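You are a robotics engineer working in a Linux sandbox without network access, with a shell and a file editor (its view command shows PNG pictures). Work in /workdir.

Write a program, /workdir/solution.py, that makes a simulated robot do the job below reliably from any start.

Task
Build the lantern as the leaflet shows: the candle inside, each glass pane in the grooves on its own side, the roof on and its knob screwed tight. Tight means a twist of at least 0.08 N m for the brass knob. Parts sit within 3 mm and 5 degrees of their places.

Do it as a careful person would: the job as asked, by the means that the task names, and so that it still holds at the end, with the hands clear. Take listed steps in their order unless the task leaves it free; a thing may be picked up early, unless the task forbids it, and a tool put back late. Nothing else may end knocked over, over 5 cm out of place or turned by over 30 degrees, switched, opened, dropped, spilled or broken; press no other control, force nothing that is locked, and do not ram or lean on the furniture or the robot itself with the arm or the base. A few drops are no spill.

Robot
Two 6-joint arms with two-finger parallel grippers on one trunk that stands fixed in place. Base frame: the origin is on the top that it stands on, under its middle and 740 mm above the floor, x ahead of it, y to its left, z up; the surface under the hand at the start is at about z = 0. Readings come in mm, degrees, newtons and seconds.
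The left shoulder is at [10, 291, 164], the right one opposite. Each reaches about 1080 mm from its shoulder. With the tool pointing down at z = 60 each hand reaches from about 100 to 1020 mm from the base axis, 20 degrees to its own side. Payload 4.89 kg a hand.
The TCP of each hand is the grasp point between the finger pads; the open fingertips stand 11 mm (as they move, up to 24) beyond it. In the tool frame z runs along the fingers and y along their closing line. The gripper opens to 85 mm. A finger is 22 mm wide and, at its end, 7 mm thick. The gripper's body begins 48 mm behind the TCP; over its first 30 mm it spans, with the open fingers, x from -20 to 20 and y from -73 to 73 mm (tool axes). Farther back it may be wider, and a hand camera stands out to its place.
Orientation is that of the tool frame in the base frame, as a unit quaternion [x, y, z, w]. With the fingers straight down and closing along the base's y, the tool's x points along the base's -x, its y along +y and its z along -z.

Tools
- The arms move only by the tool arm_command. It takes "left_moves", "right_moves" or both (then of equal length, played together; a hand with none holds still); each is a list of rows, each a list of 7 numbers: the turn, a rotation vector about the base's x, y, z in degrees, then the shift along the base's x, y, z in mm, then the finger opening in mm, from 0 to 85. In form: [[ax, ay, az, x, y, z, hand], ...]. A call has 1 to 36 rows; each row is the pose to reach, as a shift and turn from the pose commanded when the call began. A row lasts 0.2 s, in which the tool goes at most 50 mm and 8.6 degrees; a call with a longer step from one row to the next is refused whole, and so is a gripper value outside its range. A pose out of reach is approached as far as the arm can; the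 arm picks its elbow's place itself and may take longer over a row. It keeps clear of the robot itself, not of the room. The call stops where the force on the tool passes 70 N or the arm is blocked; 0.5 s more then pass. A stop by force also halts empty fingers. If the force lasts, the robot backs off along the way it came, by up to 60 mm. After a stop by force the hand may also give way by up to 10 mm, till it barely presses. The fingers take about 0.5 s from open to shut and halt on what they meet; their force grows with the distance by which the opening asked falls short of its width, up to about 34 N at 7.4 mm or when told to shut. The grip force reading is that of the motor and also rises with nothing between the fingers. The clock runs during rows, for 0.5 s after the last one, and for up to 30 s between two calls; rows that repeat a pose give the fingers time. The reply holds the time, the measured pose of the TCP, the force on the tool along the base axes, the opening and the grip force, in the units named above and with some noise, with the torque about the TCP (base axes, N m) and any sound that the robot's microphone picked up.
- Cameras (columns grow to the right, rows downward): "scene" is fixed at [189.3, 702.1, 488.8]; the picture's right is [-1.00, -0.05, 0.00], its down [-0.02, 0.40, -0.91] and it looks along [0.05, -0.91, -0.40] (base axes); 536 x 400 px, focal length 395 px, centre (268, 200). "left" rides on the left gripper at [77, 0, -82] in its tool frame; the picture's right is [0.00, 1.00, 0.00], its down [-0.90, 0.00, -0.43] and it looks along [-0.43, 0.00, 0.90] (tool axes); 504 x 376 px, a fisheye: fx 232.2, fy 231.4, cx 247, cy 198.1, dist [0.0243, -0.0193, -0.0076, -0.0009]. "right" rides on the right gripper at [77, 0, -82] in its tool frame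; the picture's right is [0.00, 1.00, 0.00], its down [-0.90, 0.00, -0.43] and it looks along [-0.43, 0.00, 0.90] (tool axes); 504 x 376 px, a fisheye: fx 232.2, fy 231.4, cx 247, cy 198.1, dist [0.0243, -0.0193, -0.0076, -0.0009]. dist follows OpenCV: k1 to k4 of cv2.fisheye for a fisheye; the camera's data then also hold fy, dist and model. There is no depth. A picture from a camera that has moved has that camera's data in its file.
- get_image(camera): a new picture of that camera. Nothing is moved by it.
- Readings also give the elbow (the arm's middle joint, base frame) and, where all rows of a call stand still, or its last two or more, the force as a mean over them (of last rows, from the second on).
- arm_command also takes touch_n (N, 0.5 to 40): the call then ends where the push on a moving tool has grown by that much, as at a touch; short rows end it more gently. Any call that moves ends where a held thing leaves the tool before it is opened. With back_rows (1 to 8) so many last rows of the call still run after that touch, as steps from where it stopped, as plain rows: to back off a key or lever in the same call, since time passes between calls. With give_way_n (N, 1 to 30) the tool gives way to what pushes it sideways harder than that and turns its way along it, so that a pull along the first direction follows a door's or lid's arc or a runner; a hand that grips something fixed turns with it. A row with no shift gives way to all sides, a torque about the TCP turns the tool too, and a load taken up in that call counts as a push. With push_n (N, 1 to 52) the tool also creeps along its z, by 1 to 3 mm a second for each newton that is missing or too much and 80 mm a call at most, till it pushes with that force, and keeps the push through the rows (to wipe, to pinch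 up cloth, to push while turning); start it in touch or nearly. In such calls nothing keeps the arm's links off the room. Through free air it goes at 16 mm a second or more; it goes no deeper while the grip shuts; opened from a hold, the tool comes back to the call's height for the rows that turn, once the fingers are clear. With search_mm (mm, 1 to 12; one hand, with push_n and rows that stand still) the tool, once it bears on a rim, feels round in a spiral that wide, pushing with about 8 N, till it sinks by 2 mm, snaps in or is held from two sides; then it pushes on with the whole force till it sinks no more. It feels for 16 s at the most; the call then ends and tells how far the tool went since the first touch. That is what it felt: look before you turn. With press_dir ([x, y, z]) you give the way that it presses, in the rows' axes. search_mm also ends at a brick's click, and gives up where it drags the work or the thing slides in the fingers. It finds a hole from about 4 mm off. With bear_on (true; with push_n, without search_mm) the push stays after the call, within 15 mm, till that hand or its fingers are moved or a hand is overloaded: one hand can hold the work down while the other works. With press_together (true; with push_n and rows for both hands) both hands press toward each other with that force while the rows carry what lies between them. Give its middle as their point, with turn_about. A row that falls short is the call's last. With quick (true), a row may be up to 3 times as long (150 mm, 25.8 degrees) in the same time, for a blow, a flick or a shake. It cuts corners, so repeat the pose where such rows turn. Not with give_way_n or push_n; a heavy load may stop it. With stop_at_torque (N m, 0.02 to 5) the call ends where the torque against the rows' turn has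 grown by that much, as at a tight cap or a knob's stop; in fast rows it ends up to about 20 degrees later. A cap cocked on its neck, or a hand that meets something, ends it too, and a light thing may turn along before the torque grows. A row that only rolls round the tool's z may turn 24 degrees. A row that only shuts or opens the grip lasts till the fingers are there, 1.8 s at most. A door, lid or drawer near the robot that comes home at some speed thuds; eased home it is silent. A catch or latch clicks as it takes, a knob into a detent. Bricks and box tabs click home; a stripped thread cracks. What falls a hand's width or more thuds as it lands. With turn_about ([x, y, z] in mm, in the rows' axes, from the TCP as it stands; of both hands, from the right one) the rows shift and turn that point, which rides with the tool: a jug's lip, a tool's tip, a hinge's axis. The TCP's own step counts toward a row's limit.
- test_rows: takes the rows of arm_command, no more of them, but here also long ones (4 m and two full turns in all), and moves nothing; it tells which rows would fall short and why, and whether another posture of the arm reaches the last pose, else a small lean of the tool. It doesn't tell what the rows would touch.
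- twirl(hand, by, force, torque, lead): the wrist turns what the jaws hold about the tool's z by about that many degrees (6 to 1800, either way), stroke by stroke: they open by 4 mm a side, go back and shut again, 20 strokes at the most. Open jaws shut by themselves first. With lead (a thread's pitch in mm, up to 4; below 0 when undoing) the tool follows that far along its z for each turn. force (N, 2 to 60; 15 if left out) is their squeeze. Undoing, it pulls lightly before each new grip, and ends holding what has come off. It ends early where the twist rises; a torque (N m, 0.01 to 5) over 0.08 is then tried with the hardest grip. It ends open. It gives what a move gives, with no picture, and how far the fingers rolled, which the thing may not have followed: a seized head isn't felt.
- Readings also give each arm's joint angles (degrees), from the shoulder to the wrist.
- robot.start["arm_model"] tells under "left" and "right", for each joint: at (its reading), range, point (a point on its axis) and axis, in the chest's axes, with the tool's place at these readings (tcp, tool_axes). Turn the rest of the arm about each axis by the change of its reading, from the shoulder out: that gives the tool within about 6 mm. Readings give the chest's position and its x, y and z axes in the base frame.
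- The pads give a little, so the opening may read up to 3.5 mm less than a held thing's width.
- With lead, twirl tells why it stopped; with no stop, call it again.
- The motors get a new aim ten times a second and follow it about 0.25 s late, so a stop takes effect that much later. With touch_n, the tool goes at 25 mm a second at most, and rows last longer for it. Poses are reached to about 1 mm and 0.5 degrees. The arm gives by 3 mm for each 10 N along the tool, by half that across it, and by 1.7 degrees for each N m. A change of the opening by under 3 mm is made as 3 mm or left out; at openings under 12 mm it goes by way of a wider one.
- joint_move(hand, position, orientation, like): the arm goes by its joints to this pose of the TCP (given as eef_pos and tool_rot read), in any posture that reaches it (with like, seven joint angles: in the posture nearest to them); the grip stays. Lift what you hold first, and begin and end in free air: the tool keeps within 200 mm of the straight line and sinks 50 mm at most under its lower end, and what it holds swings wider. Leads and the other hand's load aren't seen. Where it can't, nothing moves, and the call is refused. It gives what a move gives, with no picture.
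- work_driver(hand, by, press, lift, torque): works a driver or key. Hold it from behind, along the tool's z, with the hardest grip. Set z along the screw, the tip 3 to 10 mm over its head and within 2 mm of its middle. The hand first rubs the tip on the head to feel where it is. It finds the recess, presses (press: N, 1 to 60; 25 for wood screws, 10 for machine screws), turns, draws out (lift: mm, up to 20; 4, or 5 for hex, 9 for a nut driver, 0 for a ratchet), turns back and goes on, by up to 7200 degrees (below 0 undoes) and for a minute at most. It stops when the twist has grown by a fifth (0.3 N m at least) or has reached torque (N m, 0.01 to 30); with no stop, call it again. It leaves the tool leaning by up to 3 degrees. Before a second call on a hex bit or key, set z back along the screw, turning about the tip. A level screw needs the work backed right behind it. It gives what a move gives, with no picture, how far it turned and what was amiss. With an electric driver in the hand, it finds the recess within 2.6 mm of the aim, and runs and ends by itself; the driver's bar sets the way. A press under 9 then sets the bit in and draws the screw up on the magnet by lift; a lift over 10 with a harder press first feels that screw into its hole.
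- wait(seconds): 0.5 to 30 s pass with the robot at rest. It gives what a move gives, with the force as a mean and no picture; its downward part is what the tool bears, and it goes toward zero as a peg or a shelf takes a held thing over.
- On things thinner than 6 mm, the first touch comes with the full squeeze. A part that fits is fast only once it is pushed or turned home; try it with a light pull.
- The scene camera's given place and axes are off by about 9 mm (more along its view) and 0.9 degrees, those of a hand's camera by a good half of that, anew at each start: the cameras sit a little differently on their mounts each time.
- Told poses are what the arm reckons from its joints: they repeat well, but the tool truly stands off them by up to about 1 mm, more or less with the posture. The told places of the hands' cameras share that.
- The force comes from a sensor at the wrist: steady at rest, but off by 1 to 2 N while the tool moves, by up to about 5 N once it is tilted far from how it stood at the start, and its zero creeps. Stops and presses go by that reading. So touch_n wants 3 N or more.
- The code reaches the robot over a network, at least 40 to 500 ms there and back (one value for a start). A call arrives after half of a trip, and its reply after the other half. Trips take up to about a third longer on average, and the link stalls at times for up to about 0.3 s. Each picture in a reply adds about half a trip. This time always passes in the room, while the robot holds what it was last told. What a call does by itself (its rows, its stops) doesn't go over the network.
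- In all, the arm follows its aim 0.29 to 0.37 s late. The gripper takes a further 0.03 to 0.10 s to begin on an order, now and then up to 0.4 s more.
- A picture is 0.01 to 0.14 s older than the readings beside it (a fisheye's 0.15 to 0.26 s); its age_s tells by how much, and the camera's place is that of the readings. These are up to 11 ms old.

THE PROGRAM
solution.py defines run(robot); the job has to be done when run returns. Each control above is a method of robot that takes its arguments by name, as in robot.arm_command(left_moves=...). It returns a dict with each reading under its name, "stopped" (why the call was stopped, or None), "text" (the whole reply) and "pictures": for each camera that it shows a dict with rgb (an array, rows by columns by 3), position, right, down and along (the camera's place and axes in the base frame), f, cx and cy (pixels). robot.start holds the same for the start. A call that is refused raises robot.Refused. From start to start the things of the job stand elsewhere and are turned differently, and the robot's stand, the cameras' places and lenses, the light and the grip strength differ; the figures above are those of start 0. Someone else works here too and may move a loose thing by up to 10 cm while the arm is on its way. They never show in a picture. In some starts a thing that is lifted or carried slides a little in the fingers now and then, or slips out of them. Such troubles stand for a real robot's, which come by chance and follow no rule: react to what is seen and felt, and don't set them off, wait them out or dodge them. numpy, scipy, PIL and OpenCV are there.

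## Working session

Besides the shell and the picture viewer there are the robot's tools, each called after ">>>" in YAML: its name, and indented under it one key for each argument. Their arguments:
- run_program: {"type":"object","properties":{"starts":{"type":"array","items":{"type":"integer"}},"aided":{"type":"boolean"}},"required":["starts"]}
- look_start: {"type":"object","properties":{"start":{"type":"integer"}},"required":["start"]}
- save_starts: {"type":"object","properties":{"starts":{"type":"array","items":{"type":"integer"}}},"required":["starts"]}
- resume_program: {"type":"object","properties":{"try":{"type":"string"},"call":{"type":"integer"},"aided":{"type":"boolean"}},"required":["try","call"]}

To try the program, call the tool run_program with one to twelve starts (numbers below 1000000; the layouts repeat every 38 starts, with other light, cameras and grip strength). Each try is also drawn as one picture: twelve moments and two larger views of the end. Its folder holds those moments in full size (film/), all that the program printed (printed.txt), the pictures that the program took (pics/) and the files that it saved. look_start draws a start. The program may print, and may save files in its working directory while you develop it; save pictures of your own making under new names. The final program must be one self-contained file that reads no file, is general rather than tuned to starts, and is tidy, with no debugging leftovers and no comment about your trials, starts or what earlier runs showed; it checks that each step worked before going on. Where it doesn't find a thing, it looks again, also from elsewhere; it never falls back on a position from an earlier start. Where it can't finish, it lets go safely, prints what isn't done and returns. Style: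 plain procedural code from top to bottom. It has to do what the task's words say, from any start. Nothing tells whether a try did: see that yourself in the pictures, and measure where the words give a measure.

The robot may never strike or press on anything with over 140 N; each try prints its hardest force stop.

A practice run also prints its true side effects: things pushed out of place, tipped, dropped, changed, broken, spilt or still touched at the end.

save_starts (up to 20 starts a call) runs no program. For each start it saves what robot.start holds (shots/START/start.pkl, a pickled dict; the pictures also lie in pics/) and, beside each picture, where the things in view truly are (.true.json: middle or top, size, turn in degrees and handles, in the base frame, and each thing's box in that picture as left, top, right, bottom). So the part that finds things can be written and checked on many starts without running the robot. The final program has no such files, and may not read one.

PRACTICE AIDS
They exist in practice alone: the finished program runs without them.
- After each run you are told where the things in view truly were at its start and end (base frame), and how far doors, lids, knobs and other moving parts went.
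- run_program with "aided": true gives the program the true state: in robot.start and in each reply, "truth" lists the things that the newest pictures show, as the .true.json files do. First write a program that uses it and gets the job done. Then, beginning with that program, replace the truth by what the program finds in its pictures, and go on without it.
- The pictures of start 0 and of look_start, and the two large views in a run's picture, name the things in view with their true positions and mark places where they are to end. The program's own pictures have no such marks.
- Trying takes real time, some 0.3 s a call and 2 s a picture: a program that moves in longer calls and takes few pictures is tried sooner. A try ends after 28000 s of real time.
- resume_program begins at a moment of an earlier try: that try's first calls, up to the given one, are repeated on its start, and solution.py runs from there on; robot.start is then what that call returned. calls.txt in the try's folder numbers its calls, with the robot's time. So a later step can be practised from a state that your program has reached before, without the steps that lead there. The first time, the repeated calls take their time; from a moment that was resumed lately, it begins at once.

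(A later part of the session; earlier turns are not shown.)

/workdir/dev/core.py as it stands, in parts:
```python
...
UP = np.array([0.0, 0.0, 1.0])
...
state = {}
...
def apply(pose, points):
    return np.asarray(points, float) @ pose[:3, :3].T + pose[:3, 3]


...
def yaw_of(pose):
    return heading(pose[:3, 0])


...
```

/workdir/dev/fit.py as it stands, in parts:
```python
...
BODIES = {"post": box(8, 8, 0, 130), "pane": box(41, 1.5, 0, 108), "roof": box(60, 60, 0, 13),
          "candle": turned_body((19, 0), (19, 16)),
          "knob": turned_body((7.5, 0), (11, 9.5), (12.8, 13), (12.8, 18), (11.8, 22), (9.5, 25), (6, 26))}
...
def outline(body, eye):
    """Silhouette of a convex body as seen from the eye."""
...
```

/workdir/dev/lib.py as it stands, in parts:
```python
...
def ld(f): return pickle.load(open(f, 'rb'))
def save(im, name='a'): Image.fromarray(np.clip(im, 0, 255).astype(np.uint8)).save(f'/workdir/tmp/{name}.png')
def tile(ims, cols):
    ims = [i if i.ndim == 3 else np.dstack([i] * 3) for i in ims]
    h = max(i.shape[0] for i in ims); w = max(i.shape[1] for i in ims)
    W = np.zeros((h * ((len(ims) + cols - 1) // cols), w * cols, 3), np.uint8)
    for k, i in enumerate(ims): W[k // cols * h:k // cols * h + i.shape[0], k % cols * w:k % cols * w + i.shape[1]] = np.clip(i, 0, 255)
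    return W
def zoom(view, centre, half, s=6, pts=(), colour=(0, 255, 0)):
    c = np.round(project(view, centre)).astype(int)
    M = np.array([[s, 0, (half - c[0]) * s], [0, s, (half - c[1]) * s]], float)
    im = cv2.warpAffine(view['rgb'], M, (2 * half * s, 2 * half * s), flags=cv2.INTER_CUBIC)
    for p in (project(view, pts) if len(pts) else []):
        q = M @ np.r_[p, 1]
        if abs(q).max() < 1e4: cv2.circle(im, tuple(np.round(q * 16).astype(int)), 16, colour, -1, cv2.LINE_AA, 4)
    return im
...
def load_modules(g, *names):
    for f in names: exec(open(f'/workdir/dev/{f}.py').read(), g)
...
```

```bash
cd /workdir && cut -c1-220 runs/017_start10/log.txt | head -40; echo; cut -c1-220 runs/017_start50/log.txt; tail -3 runs/017_start50/calls.txt
```

```text
[6] EXTRA get_image {'taken': ''}
[9] EXTRA get_image {'taken': ''}
[12] EXTRA get_image {'taken': ''}
[15] EXTRA get_image {'taken': ''}
[18] EXTRA get_image {'taken': ''}
[18] cal [ 1.71 -3.35  3.48 -0.06  0.31 -0.11  0.1   0.55  0.22 -0.14  0.03  0.1 ] 1220
[22] EXTRA get_image {'taken': ''}
[25] EXTRA get_image {'taken': ''}
[28] EXTRA get_image {'taken': ''}
[31] EXTRA get_image {'taken': ''}
[34] EXTRA get_image {'taken': ''}
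[34] cal [ 0.58  0.15  3.51 -0.08  0.45 -0.23  0.09  0.23 -0.65 -0.27  0.11 -0.03] 948
[38] EXTRA get_image {'taken': ''}
[42] EXTRA get_image {'taken': ''}
[46] EXTRA get_image {'taken': ''}
[50] EXTRA get_image {'taken': ''}
[54] EXTRA get_image {'taken': ''}
[54] FIND [1, 2, 3, 4, 5, 6, 7, 8, 9, 10, 11, 12, 13, 14, 15]
[54]   found base score 0.78 moved 2.3 q0.91 [262.22   1.51   0.  ] y79.18 l[0. 0.] | err [ 0.2  0.5 -0. ] yaw 0.2 tilt 0
[54]   found roof score 0.95 moved 6.6 q0.88 [ 232.21 -245.44    0.  ] y3.38 l[0. 0.] | err [ 0.2 -0.4  0. ] yaw 0.4 tilt 0
[54]   found red score 0.84 moved 2.1 q0.56 [186.65 262.44   6.  ] y70.26 l[ 1.84 -0.67] | err [ 0.4  0.8 -0. ] yaw 0.3 tilt 2
[54]   found yellow score 0.60 moved 7.5 q0.62 [387.76 300.5    6.  ] y83.31 l[-2.64  0.27] | err [-0.7 -2.2 -0.1] yaw -1.7 tilt 2
[54]   found green score 0.71 moved 3.4 q0.63 [225.12 370.19   6.  ] y70.57 l[ 2.15 -0.77] | err [ 0.1  1.5 -0. ] yaw 0.6 tilt 2
[54]   found blue score 0.74 moved 2.8 q0.69 [378.11 189.9    6.  ] y84.95 l[ 1.65 -0.15] | err [ 1.7  0.8 -0. ] yaw -0.0 tilt 2
[54]   found post 1 score 0.82 moved 4.7 q0.70 [ 399.58 -294.34    6.  ] y18.83 l[0. 0.] | err [-0.4 -0.3  0. ] yaw -1.2 tilt 0
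[54]   found post 2 score 0.80 moved 6.4 q0.47 [ 383.23 -249.47    6.  ] y21.14 l[0. 0.] | err [ 0.2 -0.5 -0. ] yaw 1.1 tilt 0
[54]   found post 3 score 0.79 moved 3.7 q0.56 [ 351.13 -157.91    6.  ] y53.83 l[0. 0.] | err [1.1 1.1 0. ] yaw 33.8 tilt 0
[54]   found post 4 score 0.75 moved 8.1 q0.61 [ 366.08 -204.2     6.  ] y17.28 l[0. 0.] | err [-0.9 -0.2  0. ] yaw -2.7 tilt 0
[54]   found candle score 0.96 moved 2.0 q0.94 [380.43  26.08   0.  ] y0.00 l[0. 0.] | err [0.4 0.1 0. ] yaw 0.0 tilt 0
[54]   found knob score 0.86 moved 5.0 q0.81 [403.07 -44.78   0.  ] y0.00 l[0. 0.] | err [0.1 0.2 0. ] yaw 0.0 tilt 0
[54] missing []
[54] TAKE candle cpu 30
[58] EXTRA get_image {'taken': ''}
[58]   fit candle v[16] s5 q0.91 d[-0.9 -0.6  0. ] r[0. 0. 0.] [379.53  25.48   0.  ] y0.00 l[0. 0.] | err [-0.5 -0.5  0. ] yaw 0.0 tilt 0
[62] EXTRA get_image {'taken': ''}
[62]   fit candle v[16, 17] s3 q0.38 d[ 0.01 -0.    0.  ] r[0. 0. 0.] [379.53  25.47   0.  ] y0.00 l[0. 0.] | err [-0.5 -0.5  0. ] yaw 0.0 tilt 0
[62] END crash Traceback (most recent call last):
  File "solution.py", line 1154, in run
    try: _run(Counted(robot)); log('END ok', state['reply']['time_s'], f"cpu {time.process_time():.0f}")
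         ~~~~^^^^^^^^^^^^^^^^

[6] EXTRA get_image {'taken': ''}
[9] EXTRA get_image {'taken': ''}
[12] EXTRA get_image {'taken': ''}
[15] EXTRA get_image {'taken': ''}
[18] EXTRA get_image {'taken': ''}
[18] cal [ 2.8  -0.25  4.5  -0.13 -0.29  0.31  0.46 -0.13  0.65 -0.02  0.06 -0.2 ] 613
[22] EXTRA get_image {'taken': ''}
[25] EXTRA get_image {'taken': ''}
[28] EXTRA get_image {'taken': ''}
[31] EXTRA get_image {'taken': ''}
[34] EXTRA get_image {'taken': ''}
[34] cal [ 2.37  1.64 -7.49 -0.41 -0.39  0.08 -0.22  0.17  0.36  0.05  0.09 -0.13] 1175
[38] EXTRA get_image {'taken': ''}
[42] EXTRA get_image {'taken': ''}
[46] EXTRA get_image {'taken': ''}
[50] EXTRA get_image {'taken': ''}
[54] EXTRA get_image {'taken': ''}
[54] FIND [1, 2, 3, 4, 5, 6, 7, 8, 9, 10, 11, 12, 13, 14, 15]
[54]   found base score 0.80 moved 0.8 q0.95 [187.31 -63.55   0.  ] y7.67 l[0. 0.] | err [ 0.3  0.5 -0. ] yaw -0.3 tilt 0
[54]   found roof score 0.93 moved 6.1 q0.90 [ 271.9  -324.76    0.  ] y12.23 l[0. 0.] | err [-0.1  1.2  0. ] yaw 0.2 tilt 0
[54]   found red score 0.65 moved 4.1 q0.55 [232.27 166.32   6.  ] y115.48 l[1.25 0.59] | err [-0.5 -0.1 -0. ] yaw 0.5 tilt 2
[54]   found yellow score 0.80 moved 2.5 q0.61 [390.12 178.71   6.  ] y107.12 l[-0.99 -0.33] | err [ 0.2  0.4 -0. ] yaw 0.1 tilt 2
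[54]   found green score 0.55 moved 2.4 q0.62 [183.69 269.63   6.  ] y115.52 l[0.85 0.4 ] | err [-0.5  0.  -0. ] yaw 0.5 tilt 2
[54]   found blue score 0.72 moved 2.1 q0.62 [424.01  69.86   6.  ] y106.92 l[0.82 0.27] | err [-0.2  0.1 -0. ] yaw -0.1 tilt 2
[54]   found post 1 score 0.85 moved 6.6 q0.83 [ 404.15 -217.42    6.  ] y74.65 l[0. 0.] | err [0.2 0.6 0. ] yaw -1.4 tilt 0
[54]   found post 2 score 0.84 moved 4.8 q0.77 [ 426.74 -124.05    6.  ] y76.49 l[0. 0.] | err [-0.3 -0.   0. ] yaw 0.5 tilt 0
[54]   found post 3 score 0.84 moved 2.9 q0.81 [437.87 -77.78   6.  ] y-13.65 l[0. 0.] | err [-0.1  0.2 -0. ] yaw 0.4 tilt 0
[54]   found post 4 score 0.82 moved 4.5 q0.81 [ 415.58 -170.68    6.  ] y74.60 l[0. 0.] | err [-0.4  0.3  0. ] yaw -1.4 tilt 0
[54]   found candle score 0.93 moved 2.2 q0.75 [ 113.88 -189.2     0.  ] y0.00 l[0. 0.] | err [-0.1  0.8  0. ] yaw 0.0 tilt 0
[54]   found knob score 0.87 moved 3.7 q0.95 [  84.41 -126.98    0.  ] y0.00 l[0. 0.] | err [-0.6  1.   0. ] yaw 0.0 tilt 0
[54] missing []
[54] TAKE candle cpu 29
[60] EXTRA get_image {'taken': ''}
[60]   fit candle v[16] s5 q0.89 d[-0.53 -0.54  0.  ] r[0. 0. 0.] [ 113.35 -189.74    0.  ] y0.00 l[0. 0.] | err [-0.7  0.3  0. ] yaw 0.0 tilt 0
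[64] EXTRA get_image {'taken': ''}
[64]   fit candle v[16, 17] s3 q0.94 d[ 0.4  -0.43  0.  ] r[0. 0. 0.] [ 113.75 -190.16    0.  ] y0.00 l[0. 0.] | err [-0.3 -0.2  0. ] yaw 0.0 tilt 0
[70] EXTRA get_image {'taken': ''}
[70]   fit candle v[18] s0.4 q0.81 d[ 0.66 -0.09  0.15] r[ 0.04 -0.08 -0.  ] [ 113.89 -191.37   -0.14] y0.05 l[-0.04  0.07] | err [-0.1 -0.3 -0.1] yaw 0.0 tilt 0
[70]   fit candle v[18] s3 q0.86 d[ 1.34 -0.1  -0.7 ] r[ 2.71 -0.33 -0.  ] [ 114.57 -191.38   -1.  ] y0.04 l[-0.29 -2.6 ] | err [ 0.5 -1.2 -1. ] yaw 0.0 tilt 0
[71] PUT left grip [-0.88  0.18 30.85] y164.83 l[-0.06 -0.04]
[75] EXTRA get_image {'taken': ''}
[75]   fit candle v[19] s0.4 q0.76 d[ 0.09 -0.03 -0.04] r[ 0.03 -0.    0.  ] [247.4  -71.78 163.72] y7.56 l[ 0.01 -0.06] | err [0.4 0.2 0.7] yaw 0.0 tilt 0
[75]   fit candle v[19] s3 q0.80 d[ 0.68 -0.13 -0.87] r[ 0.96 -0.43 -0.  ] [248.   -71.8  162.89] y7.56 l[-0.29 -1.04] | err [ 0.9 -0.1 -0.1] yaw 0.0 tilt 0
[75]   fit base v[19] s4 q1.00 d[-0.71 -0.64  0.  ] r[0.   0.   0.11] [186.69 -64.27   0.  ] y7.78 l[0. 0.] | err [-0.3 -0.3 -0. ] yaw -0.2 tilt 0
[79] EXTRA get_image {'taken': ''}
[79]   fit candle v[20] s0.4 q0.76 d[-0.05 -0.04 -0.06] r[0.02 0.04 0.  ] [185.85 -64.61  40.75] y7.54 l[ 0.06 -0.1 ] | err [-0.1 -0.6  0.8] yaw 0.0 tilt 0
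[79]   fit candle v[20] s3 q0.77 d[ 0.23 -0.05 -0.48] r[1.29 0.1  0.  ] [186.12 -64.58  40.33] y7.54 l[ 0.29 -1.35] | err [ 0.2 -1.   0.3] yaw 0.0 tilt 0
[79]   fit base v[19, 20] s1.5 q1.00 d[ 0.2  -0.09  0.  ] r[ 0.  0. -0.] [186.91 -64.34   0.  ] y7.77 l[0. 0.] | err [-0.1 -0.3 -0. ] yaw -0.2 tilt 0
[87] STOP arm_command stopped in row 14 (left hand): the force on the tool changed by as much as was asked; the commanded pose now lies on the row's line, as far along as the tool got
[87]   peck candle off [ 0.28 -0.2  10.75] rot [ 0.11  0.09 -0.28] -> above 0.2 l t163.4 p[186.5, -64.6, 53.1] F[0.1, -0.9, 0.4] T[0.11, -0.02, 0.0] gap 36.9
[91] EXTRA get_image {'taken': ''}
[91]   fit candle v[21] s2 q0.78 d[-0.24 -0.33  0.  ] r[ 0.  0. -0.] [186.71 -64.69  22.  ] y7.77 l[0. 0.] | err [-0.3 -0.7 -0. ] yaw 0.0 tilt 0
[91] TAKE post 1 cpu 31
[95] EXTRA get_image {'taken': ''}
[95]   fit post 1 v[22] s5 q0.98 d[-0.91  1.2   0.  ] r[0.   0.   2.07] [ 402.76 -217.98    6.  ] y76.72 l[0. 0.] | err [-1.2  0.   0. ] yaw 0.7 tilt 0
[99] EXTRA get_image {'taken': ''}
[99]   fit post 1 v[22, 23] s3 q0.81 d[ 0.5  -0.86  0.  ] r[ 0.    0.   -0.15] [ 403.71 -217.69    6.  ] y76.56 l[0. 0.] | err [-0.3  0.3  0. ] yaw 0.6 tilt 0
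[99]   grooves [0.09 2.85 4.61 0.12]
[104] EXTRA get_image {'taken': ''}
[104]   fit post 1 v[24] s0.4 q0.73 d[ 0.4   0.22 -0.19] r[-0.   -0.09 -0.01] [ 403.22 -217.78    6.39] y167.05 l[-0.06 -0.01] | err [-0.9  0.2  0.4] yaw 0.1 tilt 0
[104]   fit post 1 v[24] s3 q0.81 d[ 0.54  0.84 -1.64] r[ 0.83 -0.23 -0.04] [ 402.94 -218.35    4.94] y167.02 l[0.25 0.77] | err [-0.8  0.5 -1.1] yaw 0.0 tilt 0
[105] PUT left grip [ -0.21  -0.45 117.89] y90.01 l[-0.09 -0.11]
[109] EXTRA get_image {'taken': ''}
[109]   fit post 1 v[25] s0.4 q0.96 d[-0.05 -0.85 -0.24] r[-0.48 -0.01  0.01] [246.7  -55.52 163.69] y98.30 l[-0.47 -0.01] | err [-0.8  0.5 -0.3] yaw 0.3 tilt 0
[109]   fit post 1 v[25] s3 q0.96 d[-0.05 -1.43 -0.78] r[-0.56 -0.03  0.04] [247.28 -55.44 163.15] y98.33 l[-0.54 -0.04] | err [-0.3  0.5 -0.8] yaw 0.3 tilt 0
[109]   fit base v[25] s4 q1.00 d[-0.74  0.21  0.  ] r[ 0.    0.   -0.02] [186.14 -64.23   0.  ] y7.75 l[0. 0.] | err [-0.9 -0.2 -0. ] yaw -0.2 tilt 0
[113] EXTRA get_image {'taken': ''}
[113]   fit post 1 v[26] s0.4 q0.82 d[-0.06  0.09 -0.06] r[ 0.01  0.06 -0.04] [ 236.25 -102.18   34.23] y98.22 l[-0.01  0.06] | err [-0.8 -0.1  0.2] yaw 0.2 tilt 0
[113]   fit post 1 v[26] s3 q0.91 d[ 0.05  3.28 -0.64] r[ 1.98 -0.03 -0.29] [ 233.07 -102.54   33.64] y97.96 l[1.95 0.25] | err [-1.7 -0.3 -0.4] yaw -0.0 tilt 0
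[113]   fit base v[25, 26] s1.5 q0.99 d[ 0.39 -0.1   0.  ] r[0.   0.   0.02] [186.55 -64.28   0.  ] y7.78 l[0. 0.] | err [-0.5 -0.3 -0. ] yaw -0.2 tilt 0
[121] STOP arm_command stopped in row 9 (left hand): the force on the tool changed by as much as was asked; the commanded pose now lies on the row's line, as far along as the tool got
[121]   peck post 1 off [-0.26  0.41 21.81] rot [-0.01  0.05  0.45] -> above 15.7 l t210.6 p[238.0, -103.1, 137.9] F[0.2, -0.4, -0.2] T[0.04, 0.06, 0.0] gap 16.1
[130] STOP arm_command stopped in row 20 (left hand): the force on the tool changed by as much as was asked; the commanded pose now lies on the row's line, as far along as the tool got
[130]   peck post 1 off [ 1.6  -0.05 21.61] rot [-0.01  0.05 -0.13] -> above 0.1 l t224.5 p[238.1, -102.2, 122.3] F[-0.1, -0.3, 0.2] T[0.03, -0.03, 0.0] gap 16.1
[134] EXTRA get_image {'taken': ''}
[134]   fit post 1 v[27] s2 q0.97 d[0.75 1.35 0.  ] r[ 0.    0.   -0.49] [ 235.78 -102.21    4.  ] y97.29 l[0. 0.] | err [-1.2 -0.2 -0. ] yaw 0.3 tilt 0
[134] TAKE post 2 cpu 32
[138] EXTRA get_image {'taken': ''}
[138]   fit post 2 v[28] s5 q0.91 d[-0.88  1.36  0.  ] r[0.   0.   1.02] [ 425.21 -124.59    6.  ] y77.51 l[0. 0.] | err [-1.8 -0.6  0. ] yaw 1.5 tilt 0
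[142] EXTRA get_image {'taken': ''}
[142]   fit post 2 v[28, 29] s3 q0.78 d[ 0.72 -1.1   0.  ] r[ 0.    0.   -1.19] [ 426.44 -124.12    6.  ] y76.33 l[0. 0.] | err [-0.6 -0.1  0. ] yaw 0.3 tilt 0
[142]   grooves [0.07 2.2  3.75 0.06]
[148] EXTRA get_image {'taken': ''}
[148]   fit post 2 v[30] s0.4 q0.66 d[ 0.18  0.22 -0.23] r[-0.04  0.01 -0.04] [ 426.31 -124.13    5.93] y166.41 l[-0.08 -0.06] | err [-0.8 -0.2 -0.1] yaw 0.4 tilt 0
[148]   fit post 2 v[30] s3 q0.54 d[ 1.1  -0.35 -1.12] r[ 0.23 -0.78 -0.96] [ 425.55 -123.35    5.04] y165.48 l[0.75 0.01] | err [-0.6  0.7 -1. ] yaw -0.5 tilt 0
[149] PUT left grip [ -0.19  -0.31 117.93] y90.04 l[0.01 0.11]
[153] EXTRA get_image {'taken': ''}
[153]   fit post 2 v[31] s0.4 q0.93 d[ 0.17 -0.57 -0.1 ] r[-0.28 -0.11  0.02] [ 194.16 -124.34  163.53] y8.07 l[-0.13  0.42] | err [-1.  -0.9 -0.5] yaw 0.1 tilt 0
[153]   fit post 2 v[31] s3 q0.92 d[ 0.22 -0.88 -0.52] r[-0.23 -0.16  0.15] [ 194.25 -124.64  163.11] y8.19 l[-0.18  0.36] | err [-1.  -1.2 -0.9] yaw 0.2 tilt 0
[153]   fit base v[31] s4 q0.89 d[-1.35  0.88  0.  ] r[ 0.    0.   -0.03] [185.09 -63.58   0.  ] y7.75 l[0. 0.] | err [-1.9  0.4 -0. ] yaw -0.3 tilt 0
[157] EXTRA get_image {'taken': ''}
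[157]   fit post 2 v[32] s0.4 q0.70 d[-0.06  0.42 -0.21] r[0.06 0.03 0.01] [ 145.01 -113.07   33.73] y7.61 l[ 0.02 -0.14] | err [-1.  -0.2  0.7] yaw 0.6 tilt 1
[157]   fit post 2 v[32] s3 q0.91 d[ 0.13  1.94 -2.25] r[ 1.49 -0.16 -0.12] [ 145.01 -111.54   31.7 ] y7.47 l[ 0.02 -1.58] | err [-1.  -0.3 -1.3] yaw 0.5 tilt 1
[157]   fit base v[31, 32] s1.5 q0.94 d[ 0.45 -0.33  0.  ] r[ 0.    0.   -0.03] [185.58 -63.85   0.  ] y7.71 l[0. 0.] | err [-1.4  0.1 -0. ] yaw -0.3 tilt 0
[165] STOP arm_command stopped in row 10 (left hand): the force on the tool changed by as much as was asked; the commanded pose now lies on the row's line, as far along as the tool got
[165]   peck post 2 off [ 0.38  0.3  22.1 ] rot [-0.01  0.13 -0.31] -> above 14.6 l t274.9 p[147.4, -113.0, 138.9] F[0.6, -0.4, -0.7] T[0.05, 0.09, 0.0] gap 16.1
[174] STOP arm_command stopped in row 10 (left hand): the force on the tool changed by as much as was asked; the commanded pose now lies on the row's line, as far along as the tool got
[174]   peck post 2 off [ 1.4  -0.34 22.6 ] rot [-0.    0.14  0.26] -> above 14.9 l t287.0 p[148.3, -113.4, 139.2] F[-0.1, -0.3, -0.5] T[0.05, -0.01, 0.01] gap 16.1
[183] STOP arm_command stopped in row 19 (left hand): the force on the tool changed by as much as was asked; the commanded pose now lies on the row's line, as far along as the tool got
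[183]   peck post 2 off [ 0.9  -1.21 22.  ] rot [-0.04 -0.35  0.27] -> above -0.8 l t300.9 p[147.1, -114.1, 123.5] F[0.1, -0.4, 0.4] T[0.05, 0.0, 0.0] gap 16.1
[187] EXTRA get_image {'taken': ''}
[187]   fit post 2 v[33] s2 q0.99 d[ 0.04 -0.64  0.  ] r[0.   0.   0.38] [ 147.16 -115.12    4.  ] y8.09 l[0. 0.] | err [-0.8 -0.1 -0. ] yaw 0.1 tilt 0
[187] TAKE post 3 cpu 33
[191] EXTRA get_image {'taken': ''}
[191]   fit post 3 v[34] s5 q0.98 d[0.28 0.11 0.  ] r[0.   0.   0.59] [438.17 -77.75   6.  ] y-13.06 l[0. 0.] | err [ 0.2  0.3 -0. ] yaw 0.9 tilt 0
[195] EXTRA get_image {'taken': ''}
[195]   fit post 3 v[34, 35] s3 q0.94 d[-0.15 -0.06  0.  ] r[0.  0.  0.2] [438.01 -77.77   6.  ] y-12.86 l[0. 0.] | err [ 0.   0.2 -0. ] yaw 1.1 tilt 0
[195]   grooves [0.22 4.42 1.63 0.08]
[200] EXTRA get_image {'taken': ''}
[200]   fit post 3 v[36] s0.4 q0.79 d[ 0.31 -0.2  -0.23] r[-0.02 -0.   -0.04] [437.09 -77.69   5.85] y77.09 l[0.18 0.  ] | err [-0.7  0.3 -0.2] yaw 0.1 tilt 0
[200]   fit post 3 v[36] s3 q0.81 d[ 1.48 -0.3  -1.53] r[-0.09 -1.28  0.02] [437.45 -76.57   4.55] y77.15 l[-0.18 -1.22] | err [-0.7  0.  -1.5] yaw 0.2 tilt 0
[201] PUT left grip [ -0.77   0.16 118.03] y0.04 l[-0.09  0.02]
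[203] STOP arm_command stopped in row 13 (left hand): the held thing left the tool; the commanded pose is now the measured one
[203] EXTRA arm_command {'heard': 'thud'}
[203] END crash Traceback (most recent call last):
  File "solution.py", line 1154, in run
    try: _run(Counted(robot)); log('END ok', state['reply']['time_s'], f"cpu {time.process_time():.0f}")
         ~~~~^^^^^^^^^^^^^^^^
  File "solution.py", line 1083, in run
    put(take(name))
    ~~~^^^^^^^^^^^^
  File "solution.py", line 1104, in outer
    r = inner(*a, **k)
  File "solution.py", line 1019, in put
    travel(hand, roomiest(hand, [level_shift(centre, x, y) for x, y in ((back, 0), (back, 60), (back, -60), (0, back), (0, -back), (0, 0))]))
    ~~~~~~^^^^^^^^^^^^^^^^^^^^^^^^^^^^^^^^^^^^^^^^^^^^^^^^^^^^^^^^^^^^^^^^^^^^^^^^^^^^^^^^^^^^^^^^^^^^^^^^^^^^^^^^^^^^^^^^^^^^^^^^^^^^^^^^^^^
  File "solution.py", line 452, in travel
    go(hand, *path[1:], goal, gap=gap)
    ~~^^^^^^^^^^^^^^^^^^^^^^^^^^^^^^^^
  File "solution.py", line 161, in go
    raise Trouble(f"the {hand} arm stopped: {reason}")
<run_path>.Trouble: the left arm stopped: stopped in row 13 (left hand): the held thing left the tool; the commanded pose is now the measured one

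201 325.3 s arm_command
202 327.0 s arm_command
203 330.3 s arm_command
```

View /workdir/runs/017_start50/film.png

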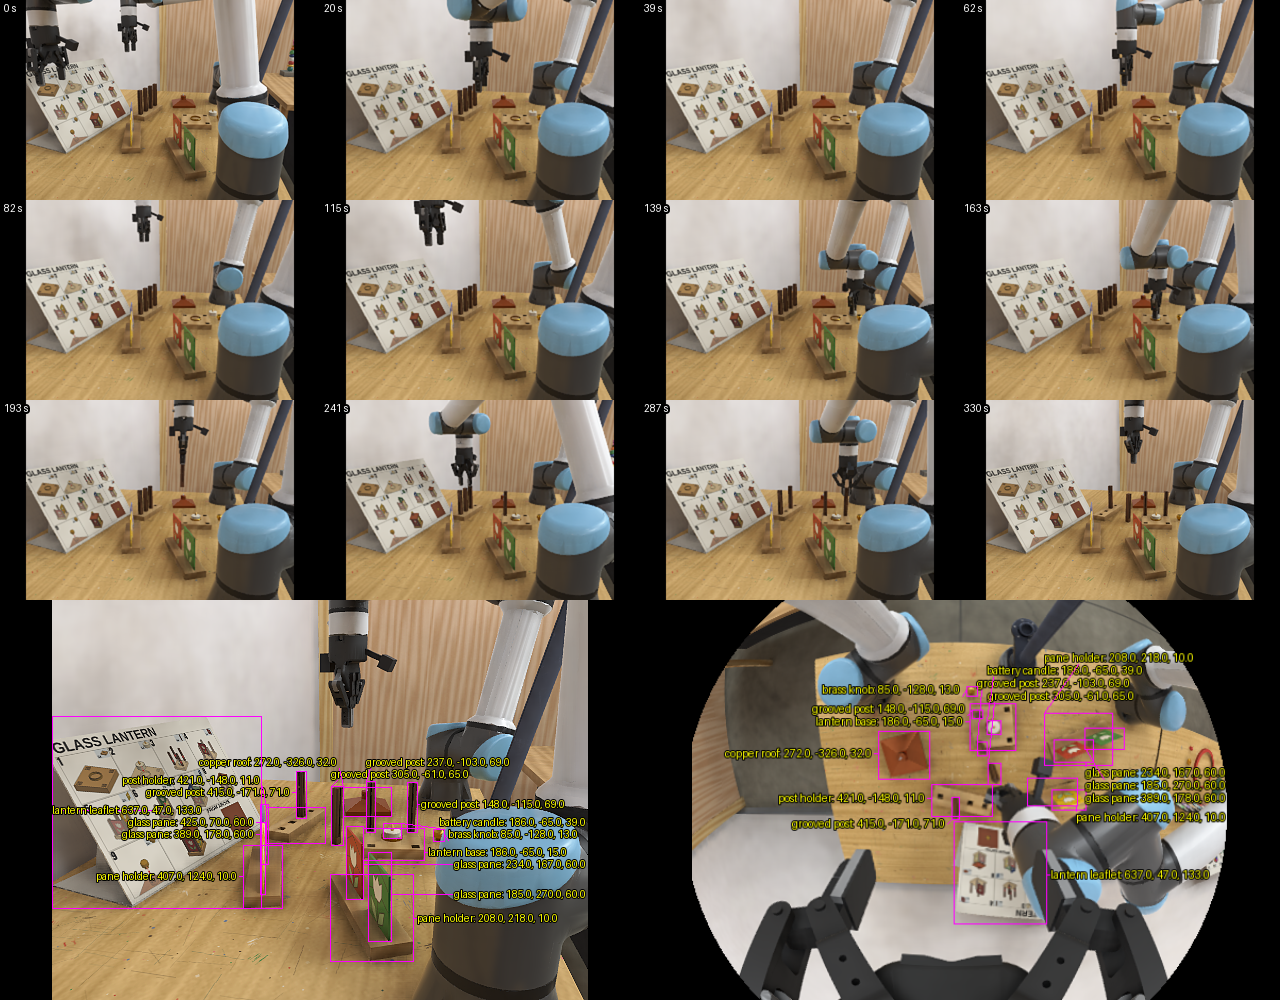

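```bash
cd /workdir && cat >> dev/lib.py <<'E'
def load_all(g): load_modules(g, 'plan', 'find', 'fit', 'survey', 'job')
def lv(run, n):
    v = ld(f'/workdir/runs/{run}/v{n:03d}.pkl'); state.update(v.pop('state')); return v
def ps(p): return f"{np.round(p[:3,3],2)} y{yaw_of(p):.2f} l{np.round(np.degrees(p[:2,2]),2)}"
def gam(im, g=0.65): return 255 * (np.clip(im, 0, 255) / 255.) ** g
E
cat > dev/t.py <<'E'
from lib import *
load_all(globals())
ims=[]
for n in (24,25,26,30,31,32):
    v=lv('017_start50',n); name=list(v['load'])[0]; p=v['load'][name]
    print(n, [(t['centre'],t['tilt']) for t in v['truth'] if 'grooved' in t['name'] and np.linalg.norm(apply(p,65*UP)-t['centre'])<10], apply(p,65*UP), ps(v['tool']))
    e=outline(BODIES['post'],apply(np.linalg.inv(p),v['pose'][:3,3]))[::4,0]
    im=zoom(v,apply(p,85*UP),85,5,apply(p,e))
    ims.append(gam(im[:,305:545]))
save(tile(ims,6))
E
python dev/t.py
```

```text
24 [([404.0, -218.0, 71.0], 0)] [ 403.48 -217.64   71.58] [ 403.39 -217.41  124.28] y-102.94 l[0.18 0.1 ]
25 [([247.0, -56.0, 229.0], 0)] [245.87 -55.51 228.93] [246.35 -55.59 281.82] y-171.70 l[ 0.11 -0.15]
26 [([237.0, -102.0, 99.0], 0)] [ 236.31 -102.11   99.29] [ 236.91 -102.17  152.42] y-171.75 l[-0.34 -0.15]
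30 [([427.0, -124.0, 71.0], 0)] [ 426.46 -123.99   71.16] [ 426.41 -124.    123.86] y-103.55 l[ 0.05 -0.04]
31 [([195.0, -123.0, 229.0], 0)] [ 193.92 -123.62  228.63] [ 193.79 -123.81  281.56] y98.08 l[-0.02 -0.05]
32 [([146.0, -113.0, 98.0], 1)] [ 145.12 -113.57   98.95] [ 145.   -113.97  151.98] y97.61 l[-0.14  0.45]
```

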